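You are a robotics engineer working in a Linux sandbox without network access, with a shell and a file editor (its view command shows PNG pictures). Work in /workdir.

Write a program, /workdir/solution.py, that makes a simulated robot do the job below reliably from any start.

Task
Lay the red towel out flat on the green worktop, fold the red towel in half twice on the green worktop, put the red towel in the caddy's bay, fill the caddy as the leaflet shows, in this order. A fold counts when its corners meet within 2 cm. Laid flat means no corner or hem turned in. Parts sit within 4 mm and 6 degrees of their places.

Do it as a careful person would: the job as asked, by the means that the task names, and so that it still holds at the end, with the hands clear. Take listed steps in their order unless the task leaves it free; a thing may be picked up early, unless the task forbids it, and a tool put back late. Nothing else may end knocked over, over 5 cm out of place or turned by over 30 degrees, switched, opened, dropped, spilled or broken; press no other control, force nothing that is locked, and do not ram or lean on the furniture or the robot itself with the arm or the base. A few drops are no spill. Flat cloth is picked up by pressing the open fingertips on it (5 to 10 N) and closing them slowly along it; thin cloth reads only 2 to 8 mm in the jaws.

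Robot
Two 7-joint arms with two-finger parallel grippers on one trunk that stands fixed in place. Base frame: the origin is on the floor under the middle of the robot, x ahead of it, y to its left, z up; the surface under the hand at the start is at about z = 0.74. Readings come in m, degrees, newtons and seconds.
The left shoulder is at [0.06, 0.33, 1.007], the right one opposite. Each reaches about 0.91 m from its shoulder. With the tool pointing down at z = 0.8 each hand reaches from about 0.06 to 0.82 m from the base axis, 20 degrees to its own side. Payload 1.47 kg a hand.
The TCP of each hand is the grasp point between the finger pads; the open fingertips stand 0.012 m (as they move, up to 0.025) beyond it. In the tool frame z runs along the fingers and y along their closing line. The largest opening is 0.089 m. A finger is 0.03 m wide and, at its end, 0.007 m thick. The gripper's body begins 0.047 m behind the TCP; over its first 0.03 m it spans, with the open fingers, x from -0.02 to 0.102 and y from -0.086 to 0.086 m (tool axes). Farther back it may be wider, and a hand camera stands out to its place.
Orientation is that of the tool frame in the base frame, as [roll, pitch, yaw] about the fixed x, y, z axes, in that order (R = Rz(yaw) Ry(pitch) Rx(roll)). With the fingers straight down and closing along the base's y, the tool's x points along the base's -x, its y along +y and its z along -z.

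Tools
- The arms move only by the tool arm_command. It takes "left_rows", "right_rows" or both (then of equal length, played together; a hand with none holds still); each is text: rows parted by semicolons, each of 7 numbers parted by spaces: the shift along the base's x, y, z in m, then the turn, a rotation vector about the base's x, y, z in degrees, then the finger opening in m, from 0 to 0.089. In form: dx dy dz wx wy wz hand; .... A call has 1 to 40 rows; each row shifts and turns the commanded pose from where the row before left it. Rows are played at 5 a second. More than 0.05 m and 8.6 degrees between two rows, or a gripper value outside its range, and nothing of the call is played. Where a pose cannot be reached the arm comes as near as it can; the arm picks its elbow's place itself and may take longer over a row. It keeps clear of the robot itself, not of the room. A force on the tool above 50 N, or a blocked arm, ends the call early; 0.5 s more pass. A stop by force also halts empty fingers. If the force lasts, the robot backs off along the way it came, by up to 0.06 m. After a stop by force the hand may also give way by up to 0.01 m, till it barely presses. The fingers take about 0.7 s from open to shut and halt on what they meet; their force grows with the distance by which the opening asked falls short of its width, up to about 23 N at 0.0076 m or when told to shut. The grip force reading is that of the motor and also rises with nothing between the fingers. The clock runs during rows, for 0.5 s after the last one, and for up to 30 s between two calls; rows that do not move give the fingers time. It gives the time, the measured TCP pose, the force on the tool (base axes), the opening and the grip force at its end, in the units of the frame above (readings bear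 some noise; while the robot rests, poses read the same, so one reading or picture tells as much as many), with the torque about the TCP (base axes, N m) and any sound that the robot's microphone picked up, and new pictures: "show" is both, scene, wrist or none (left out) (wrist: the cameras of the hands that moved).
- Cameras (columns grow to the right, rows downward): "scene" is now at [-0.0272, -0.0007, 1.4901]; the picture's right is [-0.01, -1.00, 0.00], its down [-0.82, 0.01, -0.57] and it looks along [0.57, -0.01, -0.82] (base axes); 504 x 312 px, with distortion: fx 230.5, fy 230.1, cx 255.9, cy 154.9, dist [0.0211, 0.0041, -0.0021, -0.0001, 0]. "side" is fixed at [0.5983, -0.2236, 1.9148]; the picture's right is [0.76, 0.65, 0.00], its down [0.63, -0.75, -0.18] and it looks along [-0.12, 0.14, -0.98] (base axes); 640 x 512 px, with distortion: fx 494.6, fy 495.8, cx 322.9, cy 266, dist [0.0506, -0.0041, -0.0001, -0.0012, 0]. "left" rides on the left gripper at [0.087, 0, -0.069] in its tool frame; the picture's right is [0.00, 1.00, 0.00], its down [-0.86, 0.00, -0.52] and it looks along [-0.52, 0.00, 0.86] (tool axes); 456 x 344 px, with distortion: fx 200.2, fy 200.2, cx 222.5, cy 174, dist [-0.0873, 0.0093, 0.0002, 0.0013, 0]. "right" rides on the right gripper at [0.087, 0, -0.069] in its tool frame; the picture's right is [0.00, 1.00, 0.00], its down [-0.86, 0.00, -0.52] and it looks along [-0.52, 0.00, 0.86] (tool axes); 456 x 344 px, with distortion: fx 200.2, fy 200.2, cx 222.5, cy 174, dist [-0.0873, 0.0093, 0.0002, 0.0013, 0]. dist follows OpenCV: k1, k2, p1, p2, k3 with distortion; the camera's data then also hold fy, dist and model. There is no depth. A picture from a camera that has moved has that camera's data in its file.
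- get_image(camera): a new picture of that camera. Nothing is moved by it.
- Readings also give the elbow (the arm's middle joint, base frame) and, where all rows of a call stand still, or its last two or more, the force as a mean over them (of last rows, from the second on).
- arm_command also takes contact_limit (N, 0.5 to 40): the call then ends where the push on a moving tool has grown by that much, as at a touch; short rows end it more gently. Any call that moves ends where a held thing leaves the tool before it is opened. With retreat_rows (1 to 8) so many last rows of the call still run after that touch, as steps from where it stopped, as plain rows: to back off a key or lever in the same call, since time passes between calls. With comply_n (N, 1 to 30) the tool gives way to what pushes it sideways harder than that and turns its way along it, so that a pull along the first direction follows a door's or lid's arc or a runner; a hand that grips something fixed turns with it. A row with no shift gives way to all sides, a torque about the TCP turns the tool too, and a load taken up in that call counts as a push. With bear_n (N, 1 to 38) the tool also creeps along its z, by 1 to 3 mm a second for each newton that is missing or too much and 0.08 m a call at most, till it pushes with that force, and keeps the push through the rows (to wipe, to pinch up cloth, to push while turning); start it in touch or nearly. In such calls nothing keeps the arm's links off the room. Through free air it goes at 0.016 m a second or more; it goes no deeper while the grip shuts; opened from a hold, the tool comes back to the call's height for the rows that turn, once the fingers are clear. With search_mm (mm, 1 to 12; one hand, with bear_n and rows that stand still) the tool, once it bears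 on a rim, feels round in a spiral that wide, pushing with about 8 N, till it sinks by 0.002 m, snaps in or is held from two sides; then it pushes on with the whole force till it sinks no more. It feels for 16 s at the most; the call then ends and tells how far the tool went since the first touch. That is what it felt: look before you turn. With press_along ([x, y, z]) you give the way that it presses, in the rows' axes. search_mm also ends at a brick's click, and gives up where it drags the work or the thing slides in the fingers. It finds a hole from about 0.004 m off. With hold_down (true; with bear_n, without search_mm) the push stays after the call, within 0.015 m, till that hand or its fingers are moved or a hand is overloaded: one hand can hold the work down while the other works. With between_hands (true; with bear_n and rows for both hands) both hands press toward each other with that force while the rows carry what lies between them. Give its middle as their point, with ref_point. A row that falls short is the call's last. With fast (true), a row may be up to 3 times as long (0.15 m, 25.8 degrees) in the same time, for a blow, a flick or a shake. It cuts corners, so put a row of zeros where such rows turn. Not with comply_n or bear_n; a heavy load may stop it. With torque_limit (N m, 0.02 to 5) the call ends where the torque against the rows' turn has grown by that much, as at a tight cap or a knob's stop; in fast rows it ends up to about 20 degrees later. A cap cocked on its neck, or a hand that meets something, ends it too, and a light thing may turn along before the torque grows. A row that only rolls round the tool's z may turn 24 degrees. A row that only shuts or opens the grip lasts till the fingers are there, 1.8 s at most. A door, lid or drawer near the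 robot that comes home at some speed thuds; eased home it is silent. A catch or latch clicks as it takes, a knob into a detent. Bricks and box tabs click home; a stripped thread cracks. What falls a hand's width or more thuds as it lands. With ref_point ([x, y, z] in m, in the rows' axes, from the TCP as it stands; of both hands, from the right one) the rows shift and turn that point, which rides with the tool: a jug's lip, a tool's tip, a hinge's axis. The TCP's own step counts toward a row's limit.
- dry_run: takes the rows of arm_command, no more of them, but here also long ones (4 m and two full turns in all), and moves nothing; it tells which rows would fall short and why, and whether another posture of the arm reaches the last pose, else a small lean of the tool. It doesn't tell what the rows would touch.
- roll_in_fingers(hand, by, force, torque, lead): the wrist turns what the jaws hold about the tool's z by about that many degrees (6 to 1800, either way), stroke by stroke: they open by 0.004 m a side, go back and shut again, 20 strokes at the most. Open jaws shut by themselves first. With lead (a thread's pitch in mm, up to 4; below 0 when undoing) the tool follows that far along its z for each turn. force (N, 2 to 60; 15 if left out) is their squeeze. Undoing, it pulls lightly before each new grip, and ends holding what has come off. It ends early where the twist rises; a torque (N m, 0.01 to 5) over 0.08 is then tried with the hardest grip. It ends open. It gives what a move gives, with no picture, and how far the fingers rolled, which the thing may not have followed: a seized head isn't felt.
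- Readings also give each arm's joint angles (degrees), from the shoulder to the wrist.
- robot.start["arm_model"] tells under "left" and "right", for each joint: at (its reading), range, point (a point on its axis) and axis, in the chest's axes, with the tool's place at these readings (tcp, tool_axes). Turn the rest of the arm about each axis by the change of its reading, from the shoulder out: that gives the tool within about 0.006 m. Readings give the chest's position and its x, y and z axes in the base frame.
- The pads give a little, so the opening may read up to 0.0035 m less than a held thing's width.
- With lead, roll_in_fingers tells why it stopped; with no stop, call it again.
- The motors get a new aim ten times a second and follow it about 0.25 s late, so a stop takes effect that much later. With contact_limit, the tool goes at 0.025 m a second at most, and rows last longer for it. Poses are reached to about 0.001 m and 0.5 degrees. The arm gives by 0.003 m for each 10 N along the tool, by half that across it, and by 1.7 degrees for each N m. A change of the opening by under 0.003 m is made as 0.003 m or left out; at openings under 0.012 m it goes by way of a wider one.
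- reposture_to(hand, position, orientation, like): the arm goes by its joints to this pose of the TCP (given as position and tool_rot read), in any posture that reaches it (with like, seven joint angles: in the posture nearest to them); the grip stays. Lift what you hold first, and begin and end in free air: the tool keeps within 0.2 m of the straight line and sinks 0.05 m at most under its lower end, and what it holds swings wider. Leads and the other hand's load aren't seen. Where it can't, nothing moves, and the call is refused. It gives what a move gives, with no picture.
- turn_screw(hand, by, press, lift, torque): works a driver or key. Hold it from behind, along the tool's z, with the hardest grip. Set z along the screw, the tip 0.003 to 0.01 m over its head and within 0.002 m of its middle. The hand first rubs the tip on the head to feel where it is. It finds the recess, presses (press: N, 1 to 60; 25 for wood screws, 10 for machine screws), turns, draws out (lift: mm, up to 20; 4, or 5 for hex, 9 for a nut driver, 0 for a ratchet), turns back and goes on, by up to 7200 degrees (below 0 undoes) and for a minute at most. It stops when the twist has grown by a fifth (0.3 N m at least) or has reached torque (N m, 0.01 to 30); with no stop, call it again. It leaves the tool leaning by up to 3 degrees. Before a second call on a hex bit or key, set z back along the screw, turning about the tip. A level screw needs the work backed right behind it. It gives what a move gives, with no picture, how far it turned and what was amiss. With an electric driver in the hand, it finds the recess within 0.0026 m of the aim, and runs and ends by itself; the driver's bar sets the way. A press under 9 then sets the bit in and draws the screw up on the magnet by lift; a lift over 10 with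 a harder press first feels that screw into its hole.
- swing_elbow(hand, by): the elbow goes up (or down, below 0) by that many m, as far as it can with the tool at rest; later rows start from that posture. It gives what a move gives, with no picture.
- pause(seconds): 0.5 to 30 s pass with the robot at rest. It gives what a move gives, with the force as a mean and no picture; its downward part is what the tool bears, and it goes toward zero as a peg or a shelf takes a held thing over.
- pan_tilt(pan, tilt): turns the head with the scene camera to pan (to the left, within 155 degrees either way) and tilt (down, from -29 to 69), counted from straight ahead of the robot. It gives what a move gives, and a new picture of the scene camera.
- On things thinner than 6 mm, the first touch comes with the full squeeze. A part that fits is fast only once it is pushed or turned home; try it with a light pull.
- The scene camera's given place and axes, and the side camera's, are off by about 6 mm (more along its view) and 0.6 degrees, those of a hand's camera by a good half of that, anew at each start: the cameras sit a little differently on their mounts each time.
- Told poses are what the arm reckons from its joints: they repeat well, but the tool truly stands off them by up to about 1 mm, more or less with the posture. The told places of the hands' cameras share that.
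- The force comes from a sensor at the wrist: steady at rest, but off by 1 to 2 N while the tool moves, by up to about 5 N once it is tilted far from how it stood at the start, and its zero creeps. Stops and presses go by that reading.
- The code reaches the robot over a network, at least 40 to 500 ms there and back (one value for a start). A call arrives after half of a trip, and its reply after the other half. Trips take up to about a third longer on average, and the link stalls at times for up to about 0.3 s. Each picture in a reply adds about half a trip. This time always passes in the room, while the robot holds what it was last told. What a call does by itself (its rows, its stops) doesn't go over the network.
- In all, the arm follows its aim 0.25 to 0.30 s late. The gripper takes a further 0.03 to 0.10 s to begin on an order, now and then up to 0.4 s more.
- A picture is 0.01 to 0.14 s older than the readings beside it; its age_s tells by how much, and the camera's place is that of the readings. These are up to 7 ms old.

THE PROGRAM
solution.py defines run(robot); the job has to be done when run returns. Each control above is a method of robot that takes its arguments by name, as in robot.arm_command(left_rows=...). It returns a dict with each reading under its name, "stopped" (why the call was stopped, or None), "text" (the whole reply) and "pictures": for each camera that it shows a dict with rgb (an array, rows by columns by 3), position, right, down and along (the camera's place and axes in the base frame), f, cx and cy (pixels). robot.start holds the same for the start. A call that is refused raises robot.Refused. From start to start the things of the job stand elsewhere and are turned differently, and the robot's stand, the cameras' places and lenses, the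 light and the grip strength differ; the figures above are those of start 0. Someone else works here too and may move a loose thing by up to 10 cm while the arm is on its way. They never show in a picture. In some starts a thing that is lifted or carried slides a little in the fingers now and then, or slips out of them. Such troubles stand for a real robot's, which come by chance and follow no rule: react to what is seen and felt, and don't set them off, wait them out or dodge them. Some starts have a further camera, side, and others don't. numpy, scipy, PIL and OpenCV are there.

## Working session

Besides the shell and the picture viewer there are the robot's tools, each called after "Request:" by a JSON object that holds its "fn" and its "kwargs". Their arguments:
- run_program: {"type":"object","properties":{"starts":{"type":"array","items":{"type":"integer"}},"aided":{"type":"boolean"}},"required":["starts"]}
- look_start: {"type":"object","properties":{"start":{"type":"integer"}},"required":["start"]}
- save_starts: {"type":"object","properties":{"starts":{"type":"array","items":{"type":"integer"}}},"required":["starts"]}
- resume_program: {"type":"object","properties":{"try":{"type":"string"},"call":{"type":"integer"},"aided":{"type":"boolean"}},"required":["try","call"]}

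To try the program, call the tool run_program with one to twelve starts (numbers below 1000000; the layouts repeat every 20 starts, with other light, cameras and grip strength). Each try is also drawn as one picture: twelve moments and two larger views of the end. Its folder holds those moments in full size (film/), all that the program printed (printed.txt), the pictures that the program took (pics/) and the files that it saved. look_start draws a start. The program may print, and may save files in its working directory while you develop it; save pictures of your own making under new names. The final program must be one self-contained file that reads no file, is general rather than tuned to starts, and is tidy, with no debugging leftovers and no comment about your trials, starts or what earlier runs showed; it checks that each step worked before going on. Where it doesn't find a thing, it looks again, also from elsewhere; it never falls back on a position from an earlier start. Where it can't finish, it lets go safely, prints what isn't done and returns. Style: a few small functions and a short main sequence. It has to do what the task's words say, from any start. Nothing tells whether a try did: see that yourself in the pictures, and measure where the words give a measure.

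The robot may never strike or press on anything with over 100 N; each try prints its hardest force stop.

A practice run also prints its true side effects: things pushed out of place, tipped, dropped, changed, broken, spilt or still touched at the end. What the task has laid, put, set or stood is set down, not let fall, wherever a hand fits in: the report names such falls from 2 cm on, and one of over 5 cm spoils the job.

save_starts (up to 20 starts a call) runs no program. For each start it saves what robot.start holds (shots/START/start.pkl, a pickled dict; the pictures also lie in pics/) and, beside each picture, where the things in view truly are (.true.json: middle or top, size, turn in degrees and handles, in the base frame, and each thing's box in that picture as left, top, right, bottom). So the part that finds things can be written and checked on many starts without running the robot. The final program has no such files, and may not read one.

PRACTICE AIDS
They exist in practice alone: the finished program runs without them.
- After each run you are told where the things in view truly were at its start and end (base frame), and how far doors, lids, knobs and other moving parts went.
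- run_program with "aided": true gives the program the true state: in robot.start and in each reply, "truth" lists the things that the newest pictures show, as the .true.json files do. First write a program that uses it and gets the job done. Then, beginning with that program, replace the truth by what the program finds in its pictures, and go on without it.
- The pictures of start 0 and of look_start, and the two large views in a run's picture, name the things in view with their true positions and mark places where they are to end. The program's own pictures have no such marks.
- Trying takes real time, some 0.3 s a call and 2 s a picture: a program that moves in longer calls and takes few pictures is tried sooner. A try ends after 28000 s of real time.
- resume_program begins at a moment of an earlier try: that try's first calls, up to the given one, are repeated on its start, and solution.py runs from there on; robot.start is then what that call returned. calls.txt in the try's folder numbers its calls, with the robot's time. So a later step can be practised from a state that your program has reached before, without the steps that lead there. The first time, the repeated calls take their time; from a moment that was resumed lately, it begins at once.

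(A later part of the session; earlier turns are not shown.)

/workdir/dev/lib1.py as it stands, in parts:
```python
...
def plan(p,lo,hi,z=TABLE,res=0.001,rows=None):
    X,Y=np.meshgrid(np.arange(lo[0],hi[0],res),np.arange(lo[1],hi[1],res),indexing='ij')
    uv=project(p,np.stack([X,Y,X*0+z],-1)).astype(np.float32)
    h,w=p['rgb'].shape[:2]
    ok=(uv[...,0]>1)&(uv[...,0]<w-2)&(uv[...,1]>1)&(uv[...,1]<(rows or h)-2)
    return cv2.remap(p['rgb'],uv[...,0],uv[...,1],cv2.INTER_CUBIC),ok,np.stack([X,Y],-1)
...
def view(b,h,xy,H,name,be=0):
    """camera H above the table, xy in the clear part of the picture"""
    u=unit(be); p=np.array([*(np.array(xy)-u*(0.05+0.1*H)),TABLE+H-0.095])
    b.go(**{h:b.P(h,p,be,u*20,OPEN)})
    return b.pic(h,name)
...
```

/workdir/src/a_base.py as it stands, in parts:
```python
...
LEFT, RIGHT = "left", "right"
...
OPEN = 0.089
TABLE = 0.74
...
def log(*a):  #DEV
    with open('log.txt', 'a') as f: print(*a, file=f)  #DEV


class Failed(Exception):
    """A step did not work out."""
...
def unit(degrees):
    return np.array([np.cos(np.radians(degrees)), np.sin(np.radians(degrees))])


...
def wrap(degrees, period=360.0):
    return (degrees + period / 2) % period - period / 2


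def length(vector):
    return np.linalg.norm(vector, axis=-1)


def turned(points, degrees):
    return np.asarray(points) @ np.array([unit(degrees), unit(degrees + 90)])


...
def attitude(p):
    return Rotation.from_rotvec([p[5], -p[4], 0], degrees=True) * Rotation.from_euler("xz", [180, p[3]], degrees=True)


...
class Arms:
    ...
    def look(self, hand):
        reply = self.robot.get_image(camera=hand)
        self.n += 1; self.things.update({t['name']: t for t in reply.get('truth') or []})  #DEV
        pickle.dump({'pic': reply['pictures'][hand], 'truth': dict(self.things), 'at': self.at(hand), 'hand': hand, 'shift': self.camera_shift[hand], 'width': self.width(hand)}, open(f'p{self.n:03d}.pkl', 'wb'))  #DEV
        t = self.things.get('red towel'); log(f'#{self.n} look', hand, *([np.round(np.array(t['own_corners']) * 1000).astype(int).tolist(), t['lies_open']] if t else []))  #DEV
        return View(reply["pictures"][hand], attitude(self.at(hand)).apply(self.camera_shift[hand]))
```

```bash
cd /workdir && f(){ sed -E 's/ j\[[^]]*\]//; s/\[\[.*//; s/\(right hand\)//; s/the commanded.*//' $1 | cut -c1-150; }; f runs/019_start6/log.txt | sed -n '33,75p' | grep -v look; echo; f runs/019_start17/log.txt | sed -n '/^#4[6-9]/,/^#64/p' | grep -v look; echo;  f runs/019_start2/log.txt | sed -n '/^#4[4-9]/,/^#53/p' | grep -v look; for s in 2 3 5 6 9 11 12 13 14 15 17 18; do python3 - <<E
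import re
L=open('runs/019_start$s/log.txt').read().split('\n')
print($s,[ (re.search(r'R \[.*?\]',l).group(0).split()[-1],re.search(r' w(\S+)',l).group(1)) for l in L if 'stopped in row 1' in l and 'force on' in l])
E
done
```

```text
ketchup bottle [0.569, -0.343, 0.824] 0
#32 t=57.4 (3.9) R [ 0.393 -0.652  0.95 ] [90  0  0] F[-0.2, 0.0, 0.0] w0.0884 
#34 t=59.2 (1.8) R [ 0.392 -0.654  0.874] [90  0  0] F[-0.1, -0.2, 0.0] w0.0724 
#35 t=60.8 (1.6) R [ 0.392 -0.652  0.852] [90  0  0] F[-0.1, -0.1, 0.2] w0.0724 
#36 t=62.4 (1.6) R [ 0.392 -0.652  0.852] [90  0  0] F[-0.1, 0.1, 0.1] w0.0468 
#38 t=64.2 (1.8) R [ 0.393 -0.652  0.898] [90  0  0] F[-0.1, 0.0, -2.1] w0.0468 
#40 t=66.2 (2.0) R [ 0.396 -0.641  1.033] [90  0  0] F[-0.4, -0.3, 0.0] w0.0 stopped in row 5 : the held thing left the tool; 
STOP mustard bottle
mustard bottle [0.322, -0.699, 0.764] 90 [ 0.498 -0.347]
#42 t=68.0 (1.8) R [ 0.396 -0.641  1.   ] [90  0  0] F[0.0, -0.2, 0.0] w0.0888 
#43 t=69.7 (1.7) R [ 0.475 -0.661  0.95 ] [90  0  0] F[-0.1, -0.3, 0.2] w0.0888 
#45 t=72.0 (2.3) R [ 0.473 -0.66   0.827] [90  0  0] F[-0.2, -0.2, 0.0] w0.0628 
#46 t=73.5 (1.5) R [ 0.474 -0.661  0.808] [90  0  0] F[-0.1, 0.0, 0.1] w0.0628 
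#47 t=75.1 (1.6) R [ 0.474 -0.661  0.808] [90  0  0] F[-0.3, -0.1, 0.1] w0.0376 
#49 t=77.0 (1.9) R [ 0.474 -0.661  0.854] [90  0  0] F[-0.3, 0.0, -0.1] w0.0056 stopped in row 3 : the held thing left the tool; 
#51 t=81.0 (4.0) R [ 0.43  -0.346  0.858] [150   0   0] F[0.1, 0.0, 0.1] w0.0 
salt pot [0.475, -0.661, 0.781] 0 [ 0.43  -0.346]
#53 t=82.9 (1.9) R [ 0.43  -0.346  1.   ] [150   0   0] F[0.0, 0.3, -0.1] w0.0888 
#54 t=85.2 (2.3) R [ 0.574 -0.514  0.95 ] [140   0   0] F[0.0, 0.0, -0.4] w0.0888 
#56 t=87.5 (2.3) R [ 0.573 -0.514  0.828] [140   0   0] F[0.1, 0.1, 0.0] w0.0632 
#57 t=89.1 (1.6) R [ 0.573 -0.513  0.809] [140   0   0] F[0.0, -0.3, -0.1] w0.0628 
#58 t=90.6 (1.5) R [ 0.572 -0.513  0.809] [140   0   0] F[-0.1, -0.1, 0.0] w0.038 
#60 t=92.6 (2.0) R [ 0.572 -0.513  0.854] [140   0   0] F[0.0, 0.0, 0.0] w0.0 stopped in row 3 : the held thing left the tool; 
#62 t=93.9 (1.3) R [ 0.573 -0.514  0.889] [140   0   0] F[-0.2, -0.1, -0.1] w0.0 stopped in row 1 : the held thing left the tool; 
STOP pepper pot
pepper pot [0.578, -0.507, 0.781] 0 [ 0.358 -0.349]
#64 t=95.6 (1.7) R [ 0.573 -0.513  1.   ] [140   0   0] F[-0.1, 0.0, -0.3] w0.0888 
#65 t=100.5 (4.9) R [ 0.392 -0.247  1.05 ] [ 0 20  0] F[-0.1, -0.2, 0.0] w0.0888 

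#46 t=93.1 (18.9) R [ 0.529 -0.388  0.857] [91  1  1] F[2.1, 3.9, 4.6] w0.0469  the right tool went since the first touch: [0.0013, -0.006, -0.0008]
.8, 44.3, -100.4]
right_elbow: [0.1551, -0.3359, 1.289]
right joints allow a turn about the tool's z of: [280.0, -80.0]
the right tool went since the first touch: [0.0013, -0.006, -0.0008]
chest position: [0.0001, 0.0001, 1.0069]
chest axes: 
#47 t=94.3 (1.2) R [ 0.529 -0.388  0.857] [91  1  1] F[-1.2, 0.4, 0.4] w0.0469 stopped in row 1 : the force on the tool changed by as much as was aske
#48 t=95.8 (1.5) R [ 0.529 -0.388  0.857] [91  1  1] F[-0.9, 0.1, -0.2] w0.0721 
#49 t=97.9 (2.1) R [ 0.528 -0.388  0.98 ] [91  1  1] F[-0.5, 0.0, -0.3] w0.0887 
mustard bottle [0.531, -0.382, 0.824] 0
#51 t=100.3 (2.4) R [ 0.609 -0.575  0.95 ] [90  0  0] F[-0.3, -0.2, -0.6] w0.0887 
#53 t=102.3 (2.0) R [ 0.608 -0.574  0.828] [90  0  0] F[-0.4, -0.3, -0.1] w0.0629 
#54 t=103.8 (1.5) R [ 0.608 -0.573  0.808] [90  0  0] F[-0.4, 0.0, -0.1] w0.0629 
#55 t=105.3 (1.5) R [ 0.608 -0.574  0.808] [90  0  0] F[0.0, -0.3, 2.0] w0.0377 
#57 t=106.9 (1.6) R [ 0.608 -0.574  0.853] [90  0  0] F[-0.5, -0.1, -1.3] w0.0377 
#59 t=109.4 (2.5) R [ 0.54  -0.481  0.988] [119   0   0] F[-0.5, -0.1, -0.3] w0.0 stopped in row 8 : the held thing left the tool; 
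STOP salt pot
salt pot [0.629, -0.536, 0.759] 90 [ 0.465 -0.378]
#61 t=110.5 (1.1) R [ 0.54 -0.48  1.  ] [118   0   0] F[-0.4, 0.2, -0.3] w0.087 
#62 t=112.6 (2.1) R [ 0.529 -0.593  0.95 ] [90  0  0] F[-0.5, -0.1, -0.4] w0.0887 
#64 t=114.8 (2.2) R [ 0.529 -0.592  0.829] [90  0  0] F[-0.5, -0.2, 0.2] w0.0629 

#45 t=69.5 (2.0) R [ 0.403 -0.536  0.828] [90  0  0] F[0.0, 0.3, 0.0] w0.0629 
#46 t=71.0 (1.5) R [ 0.401 -0.536  0.808] [90  0  0] F[0.1, -0.3, 0.2] w0.0629 
#47 t=72.4 (1.4) R [ 0.401 -0.536  0.808] [90  0  0] F[0.1, -0.2, 0.2] w0.0381 
#49 t=73.9 (1.5) R [ 0.401 -0.536  0.853] [90  0  0] F[0.0, 0.0, -1.1] w0.0381 
#51 t=77.1 (3.2) R [ 0.468 -0.386  0.989] [141   0   0] F[-0.1, -0.1, 0.0] w0.0 stopped in row 11 : the held thing left the tool; 
STOP salt pot
salt pot [0.45, -0.424, 0.781] 0 [ 0.479 -0.361]
#53 t=78.7 (1.6) R [ 0.468 -0.387  1.   ] [141   0   0] F[0.1, -0.1, 0.0] w0.0888 
2 [('0.814]', '0.0375')]
3 [(']', '0.0725'), ('0.856]', '0.0467'), ('0.814]', '0.038')]
5 [('0.855]', '0.0464'), ('0.833]', '0.0626'), ('0.838]', '0.0374')]
6 []
9 [('0.856]', '0.0459'), ('0.849]', '0.0716'), ('0.814]', '0.0375')]
11 [('0.855]', '0.0469'), ('0.856]', '0.0469'), ('0.814]', '0.0374')]
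12 [('0.858]', '0.046'), ('0.811]', '0.0628'), ('0.818]', '0.0376'), ('0.815]', '0.0376')]
13 [('0.851]', '0.0721'), ('0.851]', '0.0721'), ('0.857]', '0.0467'), ('0.814]', '0.0372')]
14 [('0.859]', '0.0465'), ('0.814]', '0.0375'), ('0.814]', '0.0375')]
15 [('0.856]', '0.0472'), ('0.856]', '0.046'), ('0.833]', '0.0624'), (']', '0.0376')]
17 [('0.856]', '0.0469'), ('0.857]', '0.0469')]
18 [(']', '0.0462'), ('0.815]', '0.0377'), ('0.814]', '0.0377')]
```

```bash
cd /workdir && cat > dev/pm.py <<'E'
import sys,pickle,cv2,numpy as np,glob
# pm.py out cols scale [x0 y0 x1 y1] run:start,start:call,call ...
out,cols,sc=sys.argv[1],int(sys.argv[2]),float(sys.argv[3]); a=sys.argv[4:]; box=None
if ':' not in a[0]: box=list(map(int,a[:4])); a=a[4:]
ims=[]
for spec in a:
    run,ss,cs=spec.split(':')
    for s in ss.split(','):
        fs=sorted(glob.glob(f'runs/{int(run):03d}_start{s}/p[0-9]*.pkl'))
        for c in cs.split(','):
            f=f'runs/{int(run):03d}_start{s}/p{int(c):03d}.pkl' if c[0] not in 'i' else (fs[int(c[1:])] if len(fs)>int(c[1:]) else '')
            try: im=pickle.load(open(f,'rb'))['pic']['rgb'][...,::-1]
            except Exception: im=np.zeros((344,456,3),np.uint8)
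            if box: im=im[box[1]:box[3],box[0]:box[2]]
            im=cv2.resize(im,None,fx=sc,fy=sc,interpolation=cv2.INTER_CUBIC if sc>1 else cv2.INTER_AREA)
            lab=f'{s}:{f[-7:-4]}'; cv2.putText(im,lab,(3,14),0,0.5,(0,0,0),3); cv2.putText(im,lab,(3,14),0,0.5,(0,255,255),1); ims.append(im)
while len(ims)%cols: ims.append(ims[0]*0)
cv2.imwrite('view/'+out+'.png',np.vstack([np.hstack(ims[i:i+cols]) for i in range(0,len(ims),cols)]))
E
python3 dev/pm.py a 4 1 19:6:3,5,9,12,14,16,18,22,24,26,31,37 ; python3 dev/pm.py b 4 1 0 0 456 240 19:2,3,5,6,9,11,12,13,14,15,17,18:7
```

```text
(no output)
```

View /workdir/view/a.png

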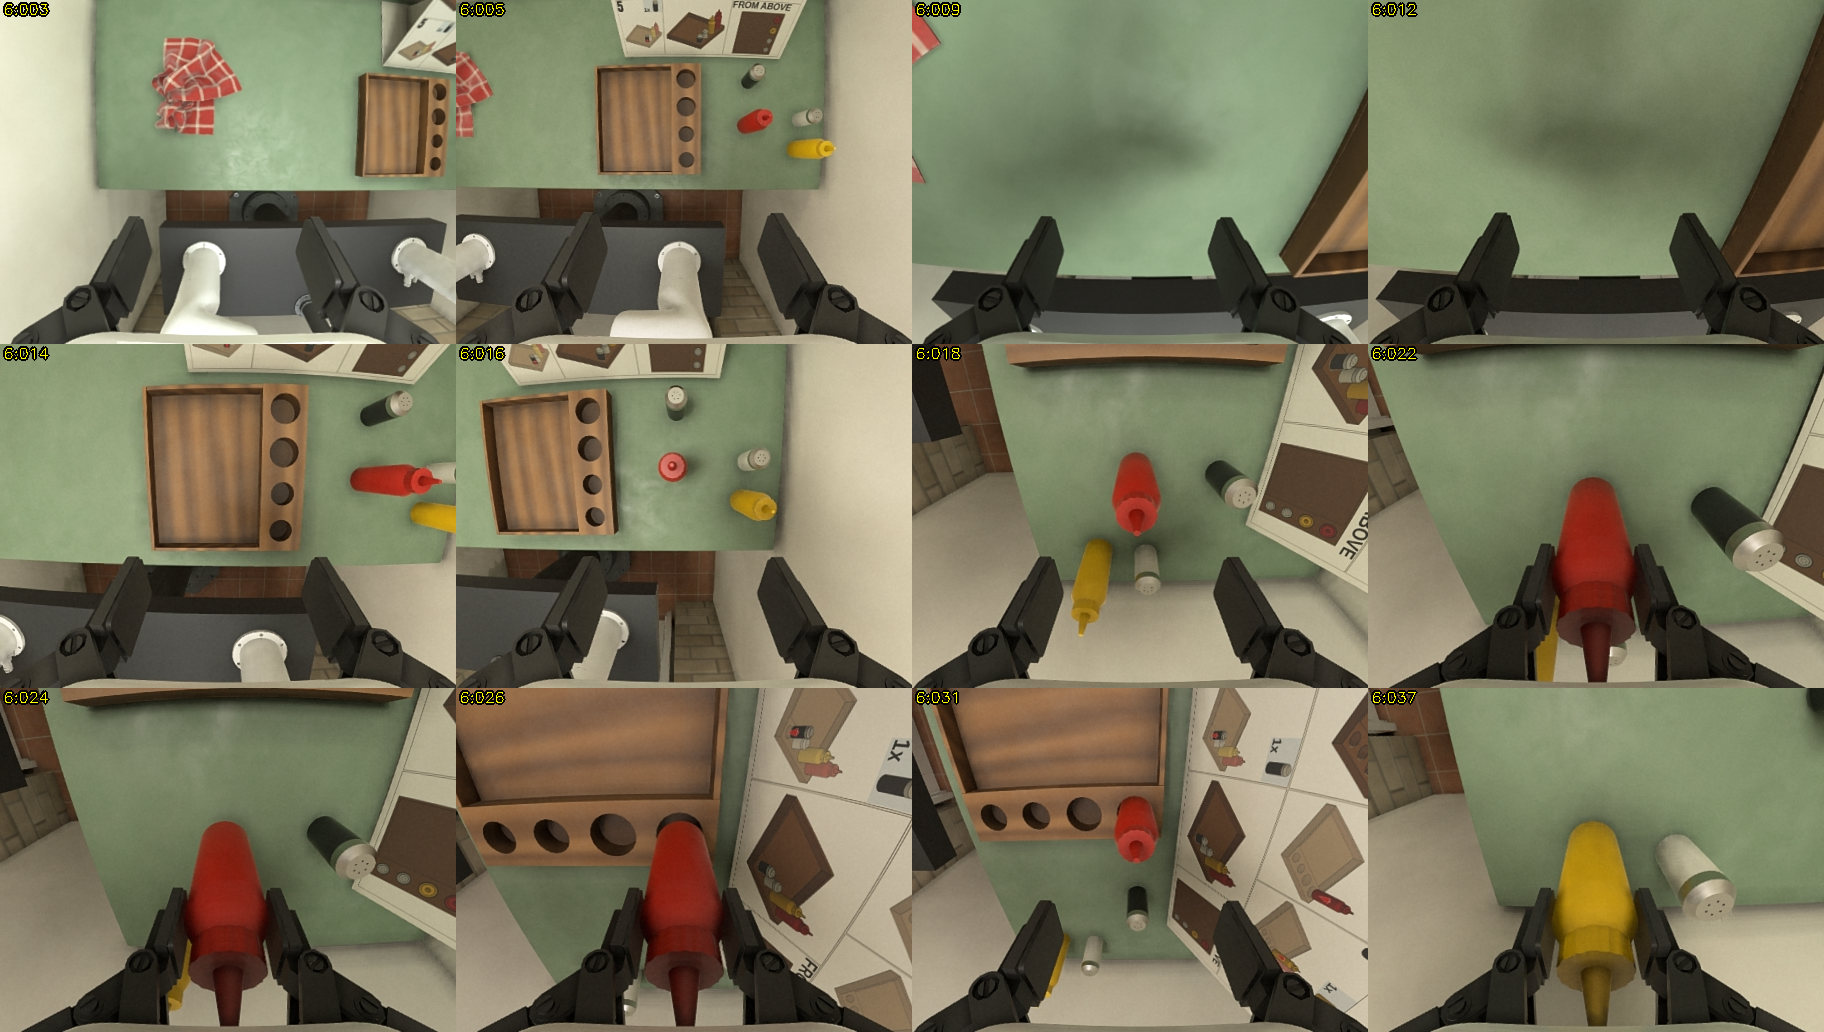

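View /workdir/view/b.png

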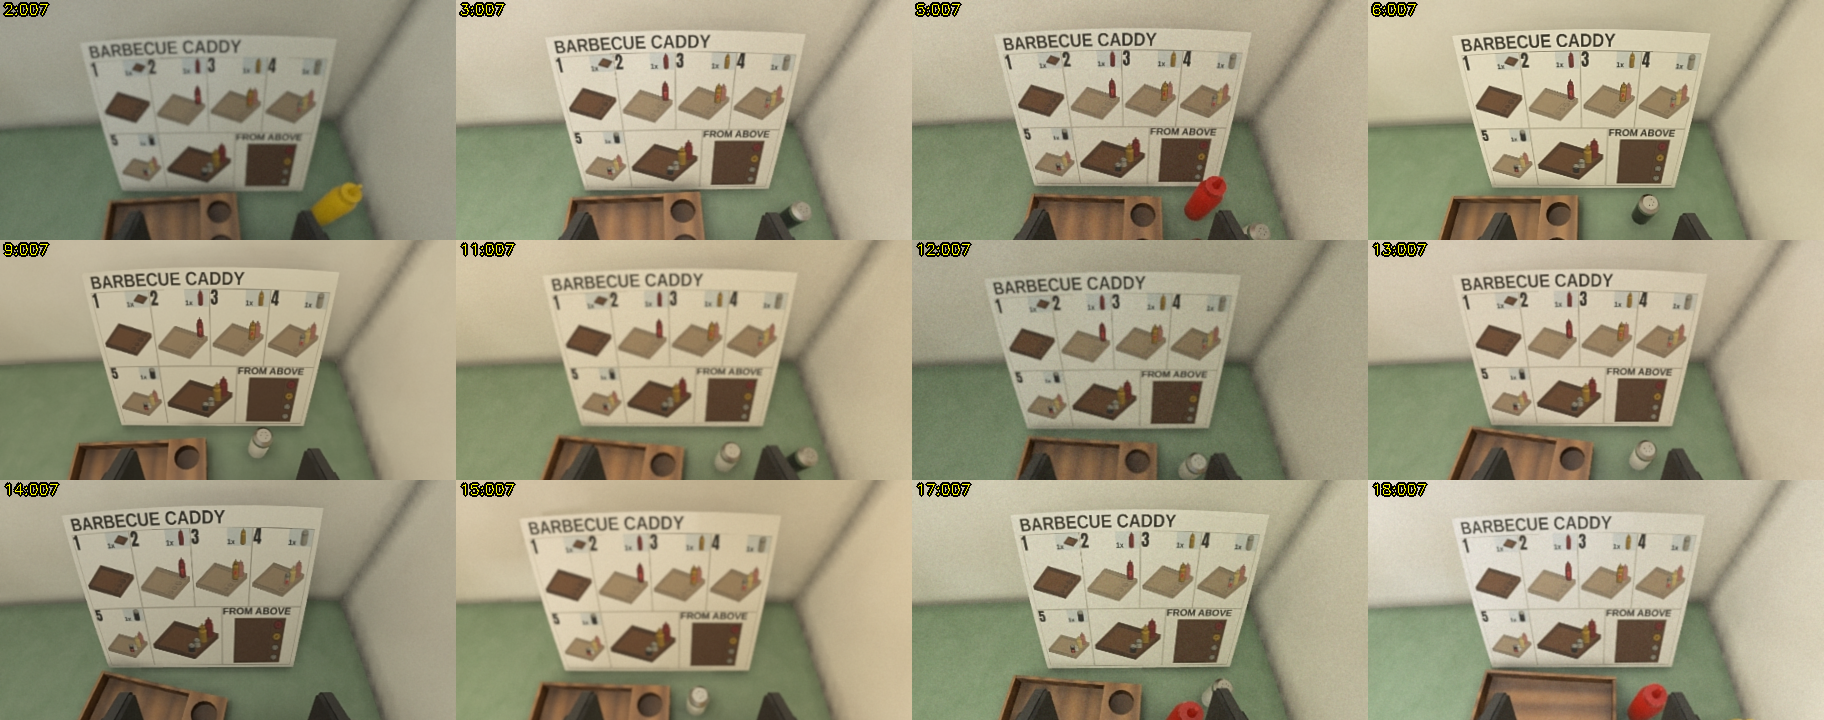

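```bash
cd /workdir && cat > dev/t1.py <<'E'
import sys,glob; sys.path.insert(0,'src')
from a_base import *
names=['ketchup bottle','mustard bottle','salt pot','pepper pot']
for s in (2,3,5,6,9,11,12,13,14,15,17,18):
    out=[]
    for f in sorted(glob.glob(f'runs/019_start{s}/p[0-9]*.pkl')):
        d=pickle.load(open(f,'rb'))
        if 0.02<d['width']<0.05:
            n=min(names,key=lambda n:length(np.array(d['truth'][n]['centre'][:2])-d['at'][:2])); t=d['truth'][n]
            o=attitude(d['at']).inv().apply(np.array(t['centre'])-d['at'][:3])*1000
            out.append(f"{n[0]}{o[0]:.0f},{o[1]:.0f},{o[2]:.0f}/{t['tilt']}")
    print(s,' '.join(out))
E
python3 dev/t1.py; python3 dev/pm.py a 4 4 100 195 215 300 19:2,5,9,13:9 19:2,5,9,13:12; python3 dev/pm.py b 4 4 240 195 355 300 19:2,5,9,13:9;  python3 -c "
import cv2,numpy as np
a=np.vstack([cv2.imread('view/a.png')[:420],cv2.imread('view/b.png')]); cv2.imwrite('view/a.png',(255*(a/255.)**.6).astype('uint8'))"
```

```text
2 k-0,0,34/0 k-0,0,34/0 k-0,0,34/1 m-1,-1,36/0 s0,-0,26/0 s-0,-0,27/0 p-1,0,26/0 p-2,1,27/0 p-0,-0,28/0
3 k0,0,31/0 k0,-0,31/0 k1,0,31/1 m0,1,32/0 m1,1,31/0 m-0,0,31/1 s-0,0,26/0 s-1,1,26/0 s-1,-0,27/0 p-1,-0,26/0 p-1,1,27/0 p-1,-0,27/0
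5 k-0,-0,31/0 k-1,-1,31/0 k-1,-0,31/1 m0,1,31/1 m0,0,31/1 m-0,0,31/1 s0,-0,27/0 s0,0,27/0 s0,-0,27/0 p-0,-0,51/0 p-0,-0,52/1 p-2,-0,52/2
6 k-0,0,34/0 k-1,0,35/0 k-1,0,35/0 m-1,-0,34/0 m-1,-1,35/0 s-0,-0,26/0 p-0,1,28/0
9 k-1,0,31/0 k0,0,32/1 k-0,0,31/1 m0,-0,32/0 m-1,-0,31/0 m0,0,35/0 s0,0,27/0 s1,0,26/0 s1,0,26/1 p-1,0,27/0 p-1,0,27/0 p-1,0,26/0
11 k-1,0,32/0 k-0,0,31/0 k-1,0,31/1 m-1,1,32/1 m-0,1,31/1 m-0,1,33/1 s-0,-0,26/0 s-0,1,26/0 s0,-0,26/0 p0,0,27/0 p-0,-0,26/0 p1,0,27/0
12 k-1,0,34/0 k-1,0,34/0 k-1,0,34/0 m0,1,36/0 m-0,-0,36/0 m0,-2,37/1 s-1,-0,30/0 s-1,1,30/0 s-1,-0,31/0 p-0,0,27/0 p1,1,27/0 p0,1,28/0
13 k1,0,33/0 k1,-0,32/0 k-0,-2,35/0 m0,-1,33/0 m1,-0,32/0 m1,-0,32/0 s-1,-0,26/0 s-1,-0,26/0 s-1,-0,27/0 p-0,-0,26/0 p0,-0,27/0 p0,0,27/0
14 k0,-0,35/0 k-0,-0,35/0 k0,-0,35/0 m-0,1,35/0 m-0,0,35/0 m-1,0,35/0 s0,1,26/0 s-1,-0,27/0 s-0,-1,28/0 p-0,0,26/0 p-0,0,26/0 p-0,-0,27/0
15 k-0,0,32/1 k0,1,32/1 k-0,1,32/1 m1,0,32/1 m1,1,32/1 m1,0,31/1 s-1,0,52/0 s-1,0,51/0 s-1,0,52/2 p-0,-0,26/0 p-0,1,26/0 p-1,0,27/1
17 k0,0,32/0 k-0,-0,32/0 k1,-1,32/0 m0,-0,32/0 m0,-1,32/0 m-0,-1,32/0 s-0,-0,26/0 s-1,-1,28/0 p-0,-1,25/0 p-0,-0,25/0 p0,-1,26/0
18 k-0,-1,35/0 k-0,0,35/0 k0,-0,35/0 m-1,-1,35/0 m-0,0,35/0 m-1,-1,36/1 s0,-0,27/0 s-0,0,27/0 s0,-1,27/0 p-0,-0,27/0 p-0,0,27/0 p-0,-0,27/0
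```

View /workdir/view/a.png

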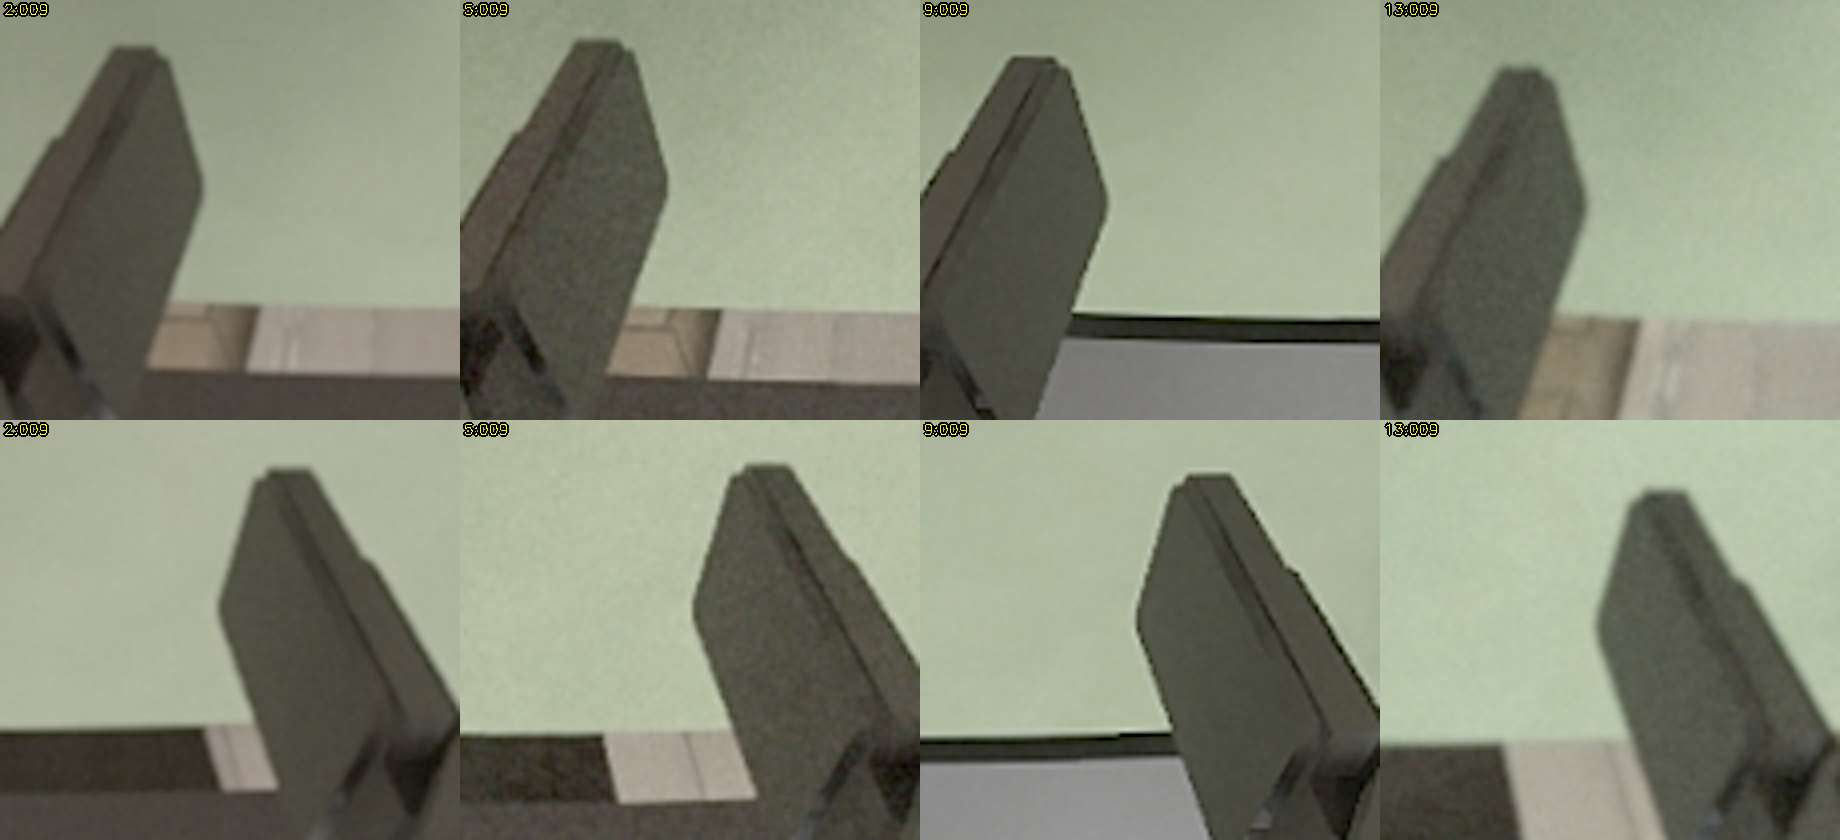

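```bash
cd /workdir && cat > src/b_view.py <<'E'


# ---------------------------------------------------------------- pictures

class View:
    """A hand camera's picture, with colours told against the worktop's green."""

    def __init__(self, picture, shift, opening):
        self.picture = picture
        self.eye = np.array(picture["position"]) + shift
        rgb = cv2.GaussianBlur(picture["rgb"].astype(np.float32), (0, 0), 0.7) + 3
        tones = np.log(np.dstack([rgb[..., 0] / rgb[..., 1], rgb[..., 2] / rgb[..., 1], rgb.mean(-1)]))
        green = (abs(tones[..., 0] + tones[..., 1] + 0.38) < 0.13) & (abs(tones[..., 1] + 0.26) < 0.18) & (tones[..., 2] > 3.5)
        worktop = np.median(tones[green], axis=0) if green.sum() > 500 else np.array([-0.1, -0.26, 4.8], np.float32)
        self.red, self.blue, self.light = np.moveaxis(tones - worktop, -1, 0).copy()
        self.hand = np.zeros(self.red.shape, np.float32)
        self.hand[199:] = 1
        if opening > 0.085:
            self.hand[:300, 165:280] = 0

    def pixels(self, points):
        p = self.picture
        rays = np.asarray(points, float) - self.eye
        depth = np.maximum(rays @ p["along"], 1e-6)
        x, y = rays @ p["right"] / depth, rays @ p["down"] / depth
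        k1, k2, p1, p2, k3 = p["dist"]
        r2 = np.minimum(x * x + y * y, 4)
        radial = 1 + r2 * (k1 + r2 * (k2 + r2 * k3))
        columns = p["f"] * (x * radial + 2 * p1 * x * y + p2 * (r2 + 2 * x * x)) + p["cx"]
        rows = p["fy"] * (y * radial + p1 * (r2 + 2 * y * y) + 2 * p2 * x * y) + p["cy"]
        return np.array([rows, columns])

    def sample(self, layer, xy, z):
        """The layer's values where the points are seen; NaN outside the picture and behind the hand."""
        where = self.pixels(np.concatenate([xy, np.broadcast_to(z, xy.shape[:-1])[..., None]], -1))
        hidden = ndimage.map_coordinates(self.hand, where, order=0, cval=1)
        return np.where(hidden, np.nan, ndimage.map_coordinates(layer, where, order=1, output=float))

    def worktop(self):
        return (np.hypot(self.red, self.blue) < 0.15) & (self.light > -0.9)


def grid(low, high, step):
    return np.stack(np.meshgrid(np.arange(low[0], high[0], step), np.arange(low[1], high[1], step), indexing="ij"), -1)


def outline(corners, count):
    return np.concatenate([np.linspace(a, b, count + 2)[1:-1] for a, b in zip(corners, corners[1:])])


def climb(score, start, steps):
    """The parameters near the start that give the highest score."""
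    simplex = np.vstack([np.zeros(len(start)), np.eye(len(start))])
    found = optimize.minimize(lambda v: -score(start + v * steps), simplex[0], method="Nelder-Mead",
                              options={"initial_simplex": simplex, "xatol": 0.02, "fatol": 1e-3})
    return start + found.x * steps


FINGER = np.array([0.015, 0.015, 0.0445, 0.0535, 0.012])  #DEV
def finger_edges(opening, margin):
    """Points round the silhouette of both open fingertips, in the tool frame."""
    front, back, inner, outer, tip = FINGER + np.array([1, 1, -1, 1, 1]) * margin
    inner, outer = inner + (opening - OPEN) / 2, outer + (opening - OPEN) / 2
    edge = outline(np.array([[front, outer, -0.004], [front, outer, tip], [front, inner, tip],
                             [-back, inner, tip], [-back, inner, -0.008]]), 8)
    return np.vstack([edge, edge * [1, -1, 1]])


def camera_shift(view, tool, opening):
    """How far the camera sits from its told place, from where it sees the fingertips."""
    def contrast(shift, margin):
        inside, outside = (view.pixels(attitude(tool).apply(finger_edges(opening, m) - shift) + tool[:3])
                           for m in (-margin, margin))
        return np.mean(ndimage.map_coordinates(shade, outside, order=1) - ndimage.map_coordinates(shade, inside, order=1))

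    shade = np.exp(view.light)
    shift = np.zeros(3)
    for margin in (0.005, 0.002, 0.0007):
        shift = climb(lambda s: contrast(s, margin), shift, margin)
    return shift, contrast(shift, 0.002)
E
sed -i 's/return View(reply\["pictures"\]\[hand\], attitude(self.at(hand)).apply(self.camera_shift\[hand\]))/return View(reply["pictures"][hand], attitude(self.at(hand)).apply(self.camera_shift[hand]), self.width(hand))/' src/a_base.py
cat > dev/load.py <<'E'
import glob,sys
for f in sorted(glob.glob('src/[a-y]_*.py')): exec(compile(open(f).read(),f,'exec'))
def log(*a): pass
def ld(run,s,c,shift=None):
    d=pickle.load(open(f'runs/{run:03d}_start{s}/p{c:03d}.pkl','rb'))
    v=View(d['pic'],attitude(d['at']).apply(d['shift'] if shift is None else shift),d['width']); v.d=d; return v
def calls(run,s): return [int(f[-7:-4]) for f in sorted(glob.glob(f'runs/{run:03d}_start{s}/p[0-9]*.pkl'))]
def tile(ims,cols,out='a'):
    H=max(i.shape[0] for i in ims);W=max(i.shape[1] for i in ims)
    ims=[cv2.copyMakeBorder(i,0,H-i.shape[0],0,W-i.shape[1],0) for i in ims]
    while len(ims)%cols: ims.append(ims[0]*0)
    cv2.imwrite('view/'+out+'.png',np.vstack([np.hstack(ims[i:i+cols]) for i in range(0,len(ims),cols)]))
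S19=(2,3,5,6,9,11,12,13,14,15,17,18)
E
cat > dev/t2.py <<'E'
exec(open('dev/load.py').read())
V=[ld(19,s,c) for s in S19 for c in (9,12)]
for it in range(3):
    sh=np.array([camera_shift(v,v.d['at'],v.d['width'])[0] for v in V]); m=sh.mean(0); print('mean',m*1000,'std',sh.std(0)*1000)
    sh-=m*[1,0,1]
    def sc(F):
        FINGER[:]=F; t=0
        for v,s in zip(V,sh):
            a,b=(v.pixels(attitude(v.d['at']).apply(finger_edges(v.d['width'],m)-s)+v.d['at'][:3]) for m in(-.0007,.0007)); I=np.exp(v.light)
            t+=np.mean(ndimage.map_coordinates(I,b,order=1)-ndimage.map_coordinates(I,a,order=1))
        return t
    FINGER[:]=climb(sc,FINGER.copy(),0.001); print(FINGER*1000,sc(FINGER.copy())/24)
print((sh*1000).round(1).reshape(12,6),[round(camera_shift(v,v.d['at'],v.d['width'])[1],2) for v in V])
E
python3 dev/t2.py
```

```text
mean [-0.199  0.669  1.787] std [2.53  1.394 3.099]
[19.743  7.896 42.122 49.331  5.436] 0.7131956
mean [-0.012  0.624  0.02 ] std [2.369 1.3   2.936]
[24.121  1.661 39.368 46.084  0.496] 0.72459406
mean [-0.016  0.576  0.014] std [2.219 1.222 2.757]
[26.747 -2.11  37.714 44.107 -2.48 ] 0.73335356
[[ 0.5  0.9 -3.6  5.3  0.7 -5.4]
 [-0.6  1.2 -0.1 -1.2  1.2  3.5]
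 [-1.  -1.1 -1.5 -0.6  1.   1.1]
 [ 3.7 -0.3 -0.3 -1.4 -2.4  2.5]
 [-1.4  1.5 -0.2 -2.3  1.6  0.6]
 [-2.1  0.2  0.2 -1.7 -1.  -0.9]
 [-2.6 -0.8  5.5  2.1  2.4 -0.6]
 [ 2.8  0.2 -1.9  0.5  1.4 -3.7]
 [-0.2  2.5  2.2 -5.1 -0.5  7. ]
 [ 0.9  2.4  0.6 -0.4 -0.9  1.8]
 [ 0.7  1.  -2.4 -0.1  0.7 -1. ]
 [ 1.5  0.9 -1.5  2.6  1.1 -1.9]] [np.float32(0.48), np.float32(0.82), np.float32(0.7), np.float32(0.84), np.float32(0.48), np.float32(0.8), np.float32(0.76), np.float32(0.8), np.float32(0.77), np.float32(0.77), np.float32(0.7), np.float32(0.56), np.float32(0.71), np.float32(0.9), np.float32(0.71), np.float32(0.77), np.float32(0.75), np.float32(0.81), np.float32(0.79), np.float32(0.74), np.float32(0.5), np.float32(0.78), np.float32(0.74), np.float32(0.5)]
```

```bash
cd /workdir && sed -i 's/FINGER\[:\]=F; t=0/FINGER[:]=F; FINGER[2]=0.0445; t=0/; s/FINGER\[:\]=climb(sc,FINGER.copy(),0.001);/FINGER[:]=climb(sc,FINGER.copy(),0.001); FINGER[2]=0.0445;/; s/^print((sh.*//' dev/t2.py && cat >> dev/t2.py <<'E'
pickle.dump(dict(zip([(s,h) for s in S19 for h in (LEFT,RIGHT)],sh)),open('dev/sh19.pkl','wb'))
print([ (s,{k:round(p['f'],1) for k,p in pickle.load(open(f'shots/{s}/start.pkl','rb'))['pictures'].items()}) for s in (0,1,2)])
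E
python3 dev/t2.py
```

```text
mean [-0.199  0.669  1.787] std [2.53  1.394 3.099]
[15.991 13.203 44.5   52.089  9.685] 0.7061232
mean [-0.001  0.663 -0.033] std [2.496 1.37  3.042]
[16.017 13.213 44.5   52.073  9.691] 0.7084177
mean [ 0.003  0.662 -0.012] std [2.497 1.368 3.045]
[16.028 13.211 44.5   52.063  9.685] 0.7084305
[(0, {'scene': 230.5, 'right': 200.2, 'left': 200.2, 'side': 494.6}), (1, {'scene': 188.3, 'right': 200.2, 'left': 200.2, 'side': 353.8}), (2, {'scene': 203.4, 'right': 200.2, 'left': 200.2, 'side': 457.8})]
```

```bash
cd /workdir && sed -i 's/^FINGER = .*/FINGER = np.array([0.016, 0.0132, 0.0445, 0.052, 0.0097])  #DEV/' src/b_view.py && cat > dev/t3.py <<'E'
exec(open('dev/load.py').read())
SH=pickle.load(open('dev/sh19.pkl','rb')); S={}
def add(k,v,xy,z):
    a=np.stack([v.sample(l,np.array(xy,float).reshape(-1,2),z).ravel() for l in (v.red,v.blue,v.light)],-1); S.setdefault(k,[]).append(a[~np.isnan(a[:,0])])
for s in S19:
    for c in calls(19,s):
        v=ld(19,s,c); h=v.d['hand']; v=ld(19,s,c,SH[s,h]); T=v.d['truth']
        if c in(5,14):
            k=T['barbecue caddy']; P=lambda p: turned(np.array(p),k['yaw'])+k['centre'][:2]
            add('rack',v,P([[x,y] for x in(.07,.1,.128) for y in(-.07,0,.07)]),0.774); add('hole',v,P([[.099+x,y] for x in(-.012,0,.012) for y in(-.105,-.035,.035,.105)]),0.774)
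            add('bay',v,P(grid((-.11,-.11),(.04,.11),.03)),0.746)
            tx,ty,_=T['green worktop']['top']
            add('wall',v,[[tx-.1+i*.03,ty-.72] for i in range(5)],.74); add('floor',v,[[tx-.3,ty-.1*i] for i in range(5)],.74)
        if c==3: add('towel',v,grid((-.03,-.03),(.03,.03),.005)+T['red towel']['centre'][:2],0.76)
        if h==RIGHT and c>16 and v.d['width']>.08 and abs(v.d['at'][2]-.95)<.01:
            for n in ['ketchup bottle','mustard bottle','salt pot','pepper pot']:
                c0=np.array(T[n]['centre'][:2])
                if length(c0-v.d['at'][:2])<.01:
                    for z in(.745,.76,.775): add(n,v,c0+grid((-.008,-.008),(.009,.009),.008),z)
                    add(n+' top',v,c0+grid((-.008,-.008),(.009,.009),.008),.823 if 'pot' in n else .865)
for k,a in S.items():
    a=np.vstack(a); print(k.ljust(20),*[np.percentile(a[:,i],[3,50,97]).round(2) for i in range(3)])
E
python3 dev/t3.py
```

```text
towel                [0.39 0.67 1.06] [0.06 0.1  0.14] [-0.55 -0.26  0.13]
rack                 [0.34 0.38 0.42] [-0.17 -0.08 -0.03] [-0.44 -0.14  0.01]
hole                 [0.21 0.3  0.44] [-0.18  0.05  0.13] [-1.6  -0.66 -0.48]
bay                  [0.31 0.37 0.39] [-0.12 -0.05  0.04] [-0.34 -0.15  0.01]
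wall                 [0.14 0.15 0.4 ] [-0.52  0.08  0.11] [-0.15  0.13  0.28]
floor                [0.08 0.41 0.54] [-0.2  -0.03  0.24] [-1.85 -0.71 -0.34]
ketchup bottle       [1.17 1.39 1.55] [-0.36 -0.21 -0.11] [-0.53 -0.44 -0.32]
ketchup bottle top   [1.16 1.25 1.74] [-0.34 -0.01  0.06] [-0.77 -0.34 -0.08]
mustard bottle       [0.33 0.34 0.37] [-2.3  -1.76 -1.35] [-0.05  0.03  0.14]
mustard bottle top   [0.31 0.34 0.39] [-3.04 -1.38 -1.15] [-0.18  0.08  0.27]
salt pot             [0.07 0.13 0.23] [-0.03  0.06  0.11] [-0.2   0.13  0.4 ]
salt pot top         [0.13 0.15 0.16] [0.06 0.09 0.11] [0.01 0.32 0.47]
pepper pot           [-0.02  0.13  0.21] [-0.07  0.03  0.11] [-0.83 -0.05  0.35]
pepper pot top       [0.14 0.15 0.17] [0.06 0.09 0.12] [0.   0.24 0.46]
```

```bash
cd /workdir && python3 - <<'E'
s=open('src/b_view.py').read()
a=s.index('    def sample(self'); b=s.index('def outline(')
s=s[:a]+'''

class Plan:
    """A view redrawn as a map of a level plane; what the camera does not see is NaN."""

    def __init__(self, view, low, high, z=TABLE, step=0.001):
        self.low, self.z, self.step, self.eye = np.array(low), z, step, view.eye
        self.xy = grid(low, high, step)
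        rows, columns = view.pixels(np.dstack([self.xy, np.full(self.xy.shape[:2], z)])).astype(np.float32)
        tones = cv2.remap(view.tones, columns, rows, cv2.INTER_LINEAR)
        self.seen = cv2.remap(view.clear, columns, rows, cv2.INTER_NEAREST) > 0
        tones[~self.seen] = np.nan
        self.red, self.blue, self.light = np.moveaxis(tones, -1, 0)

    def cells(self, xy):
        return (np.asarray(xy) - self.low) / self.step

    def sample(self, layer, xy):
        return ndimage.map_coordinates(layer, np.moveaxis(self.cells(xy), -1, 0), order=1, cval=np.nan, output=float)

    def shadow(self, points):
        """Where points in space are seen on the plane."""
        return self.eye[:2] + (points[:, :2] - self.eye[:2]) * (self.eye[2] - self.z) / (self.eye[2] - points[:, 2:])


def grid(low, high, step):
    return np.stack(np.meshgrid(np.arange(low[0], high[0], step), np.arange(low[1], high[1], step), indexing="ij"), -1)


def circle(radius, count=24):
    return radius * unit(np.linspace(0, 360, count, endpoint=False)).T


def box(half_x, half_y):
    return np.array([[1, 1], [-1, 1], [-1, -1], [1, -1], [1, 1]]) * [half_x, half_y]


def ramp(values, zero, one):
    return np.clip((values - zero) / (one - zero), 0, 1)


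def blobs(mask):
    """The connected parts of a mask, the largest first."""
    labels, _ = ndimage.label(mask)
    sizes = np.bincount(labels.ravel())[1:]
    return [labels == index + 1 for index in np.argsort(-sizes)[:5]]


'''+s[b:]
a=s.index('        self.red, self.blue, self.light = np.moveaxis(tones - worktop'); b=s.index('    def pixels')
s=s[:a]+'''        self.tones = tones - worktop
        self.clear = np.ones(green.shape, np.uint8)
        self.clear[199:] = 0
        if opening > 0.085:
            self.clear[:300, 165:280] = 1

'''+s[b:]
s=s.replace("shade = np.exp(view.light)","shade = np.exp(view.tones[..., 2])")
open('src/b_view.py','w').write(s)
E
cat > src/c_room.py <<'E'


# ---------------------------------------------------------------- worktop and caddy

Room = namedtuple("Room", "front right left leaflet_foot leaflet_left")
RIM = TABLE + 0.034
CADDY_HALF = np.array([0.137, 0.142])
RACK_EDGE = 0.062
BAY = np.array([-0.034, 0.0])
HOLES = np.array([[0.099, 0.105], [0.099, 0.035], [0.099, -0.035], [0.099, -0.105]])
HOLE_RADII = (0.025, 0.025, 0.0205, 0.0205)


def find_room(views):
    """The worktop's front and ends and the leaflet's foot, from the green in views of both halves."""
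    plans = [Plan(view, (0.1, -0.95), (1.0, 0.95), step=0.004) for view in views]
    green = np.any([ndimage.gaussian_filter(np.nan_to_num(abs(p.red) + abs(p.blue), nan=1), 1) < 0.13 for p in plans], axis=0)
    green = blobs(ndimage.binary_opening(green, iterations=2))[0]
    x, y = plans[0].xy[:, 0, 0], plans[0].xy[0, :, 1]
    across = green.sum(0) > 25
    right, left = y[across][[0, -1]]
    front = np.percentile(x[green.argmax(0)][across], 20)
    far = x[-1 - green[::-1].argmax(0)]
    foot = np.median(far[(y > right + 0.2) & (y < right + 0.5)])
    behind_leaflet = across & (abs(far - foot) < 0.03) & (y < 0.1)
    if left - right < 1.0 or not behind_leaflet.any():
        raise Failed("the worktop was not found")
    return Room(front, right, left, foot, y[behind_leaflet].max())


def on_caddy(caddy, points):
    """Base-frame places of points given in the frame of the caddy, which is [x, y, yaw]."""
    return caddy[:2] + turned(points, caddy[2])


def caddy_template(yaw, step):
    """Weights that are positive on the caddy's rack and rim, negative in its holes and round it."""
    cells = turned(grid((-0.22, -0.22), (0.22 + step / 2,) * 2, step), -yaw)
    outside = (abs(cells) - CADDY_HALF).max(-1)
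    holes = np.any([length(cells - hole) < radius for hole, radius in zip(HOLES, HOLE_RADII)], axis=0)
    wood = (outside < 0) & ((outside > -0.007) | (cells[..., 0] > RACK_EDGE))
    weights = np.where(holes, -2.0, wood * 1.0) - 0.7 * ((outside > 0.003) & (outside < 0.02))
    return np.float32(weights / weights.clip(0).sum())


def caddy_contrast(plan, caddy, margin, empty):
    """How well the caddy's outer edge and its empty holes lie on edges in the plan."""
    def step_up(layer, low, high, most):
        rise = plan.sample(layer, on_caddy(caddy, high)) - plan.sample(layer, on_caddy(caddy, low))
        return np.nansum(np.tanh(rise / most))

    total = 0.5 * step_up(plan.red, outline(box(*CADDY_HALF + margin), 16), outline(box(*CADDY_HALF - margin), 16), 0.3)
    for index in empty:
        inside, outside = (HOLES[index] + circle(HOLE_RADII[index] + m) for m in (-margin, margin))
        total += step_up(plan.light, inside, outside, 0.6)
    return total


def find_caddy(view, room, empty=range(4)):
    """The caddy's place, or None."""
    coarse = Plan(view, (room.front - 0.15, room.right), (room.front + 0.5, room.right + 1.0), RIM, 0.004)
    wood = (abs(coarse.red - 0.39) < 0.14) & (abs(coarse.blue + 0.12) < 0.15) & (coarse.light > -0.5)
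    wood = np.float32(wood & (coarse.xy[..., 0] > room.front - 0.03))
    matches = np.array([cv2.matchTemplate(wood, caddy_template(yaw, 0.004), cv2.TM_CCORR) for yaw in range(0, 360, 4)])
    turn, *cell = np.unravel_index(matches.argmax(), matches.shape)
    log('caddy match', matches.max())  #DEV
    if matches.max() < 0.3:
        return None
    caddy = np.array([*(coarse.low + 0.22 + np.array(cell) * 0.004), 4.0 * turn])
    fine = Plan(view, caddy[:2] - 0.22, caddy[:2] + 0.22, RIM)
    for margin in (0.004, 0.0015):
        caddy = climb(lambda c: caddy_contrast(fine, c, margin, empty), caddy, np.array([1, 1, 300]) * margin)
    return caddy
E
cat > dev/t4.py <<'E'
exec(open('dev/load.py').read())
SH=pickle.load(open('dev/sh19.pkl','rb')); E={}
ms=[]
def log(*a): ms.append(round(float(a[1]),2))
for s in S19:
    vs=[ld(19,s,3,SH[s,LEFT]),ld(19,s,5,SH[s,RIGHT])]; room=find_room(vs); T=ld(19,s,16).d['truth']
    tx,ty,_=T['green worktop']['top']; lf=T['leaflet']['centre']
    out=[]; ms.clear()
    for c in (5,14,16,calls(19,s)[-1]):
        v=ld(19,s,c,SH[s,RIGHT]); k=v.d['truth']['barbecue caddy']; cd=find_caddy(v,room,range(4) if c<20 else [])
        if cd is None: out.append(None); continue
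        e=np.array([*(cd[:2]-k['centre'][:2])*1000,wrap(cd[2]-k['yaw'])]); out.append(e.round(1)); E.setdefault(min(c,20),[]).append(e)
    print(s,((np.array(room)-[tx-.28,ty-.685,ty+.685,lf[0]-.0965,lf[1]+.21])*1000).round().astype(int),*out,ms)
for c,e in E.items(): print(c,np.mean(e,0),np.std(e,0))
E
time python3 dev/t4.py | sed 's/  */ /g'
```

```text
Traceback (most recent call last):
  File "/workdir/dev/t4.py", line 6, in <module>
    vs=[ld(19,s,3,SH[s,LEFT]),ld(19,s,5,SH[s,RIGHT])]; room=find_room(vs); T=ld(19,s,16).d['truth']
                                                            ~~~~~~~~~^^^^
  File "src/c_room.py", line 27, in find_room
    raise Failed("the worktop was not found")
Failed: the worktop was not found

real	0m0.596s
user	0m0.711s
sys	0m0.080s
```

```bash
cd /workdir && cat > dev/t5.py <<'E'
exec(open('dev/load.py').read())
SH=pickle.load(open('dev/sh19.pkl','rb')); ims=[]
for s in (2,9,13,18):
  for c,h in((3,LEFT),(5,RIGHT)):
    p=Plan(ld(19,s,c,SH[s,h]),(0.1,-0.95),(1.0,0.95),step=0.004)
    ims.append(cv2.applyColorMap(np.uint8(np.clip(np.nan_to_num(p.red+p.blue,nan=1)*500+100,0,255)),cv2.COLORMAP_TURBO)[::-1,::-1])
tile(ims,4)
E
python3 dev/t5.py
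```

```text
(no output)
```

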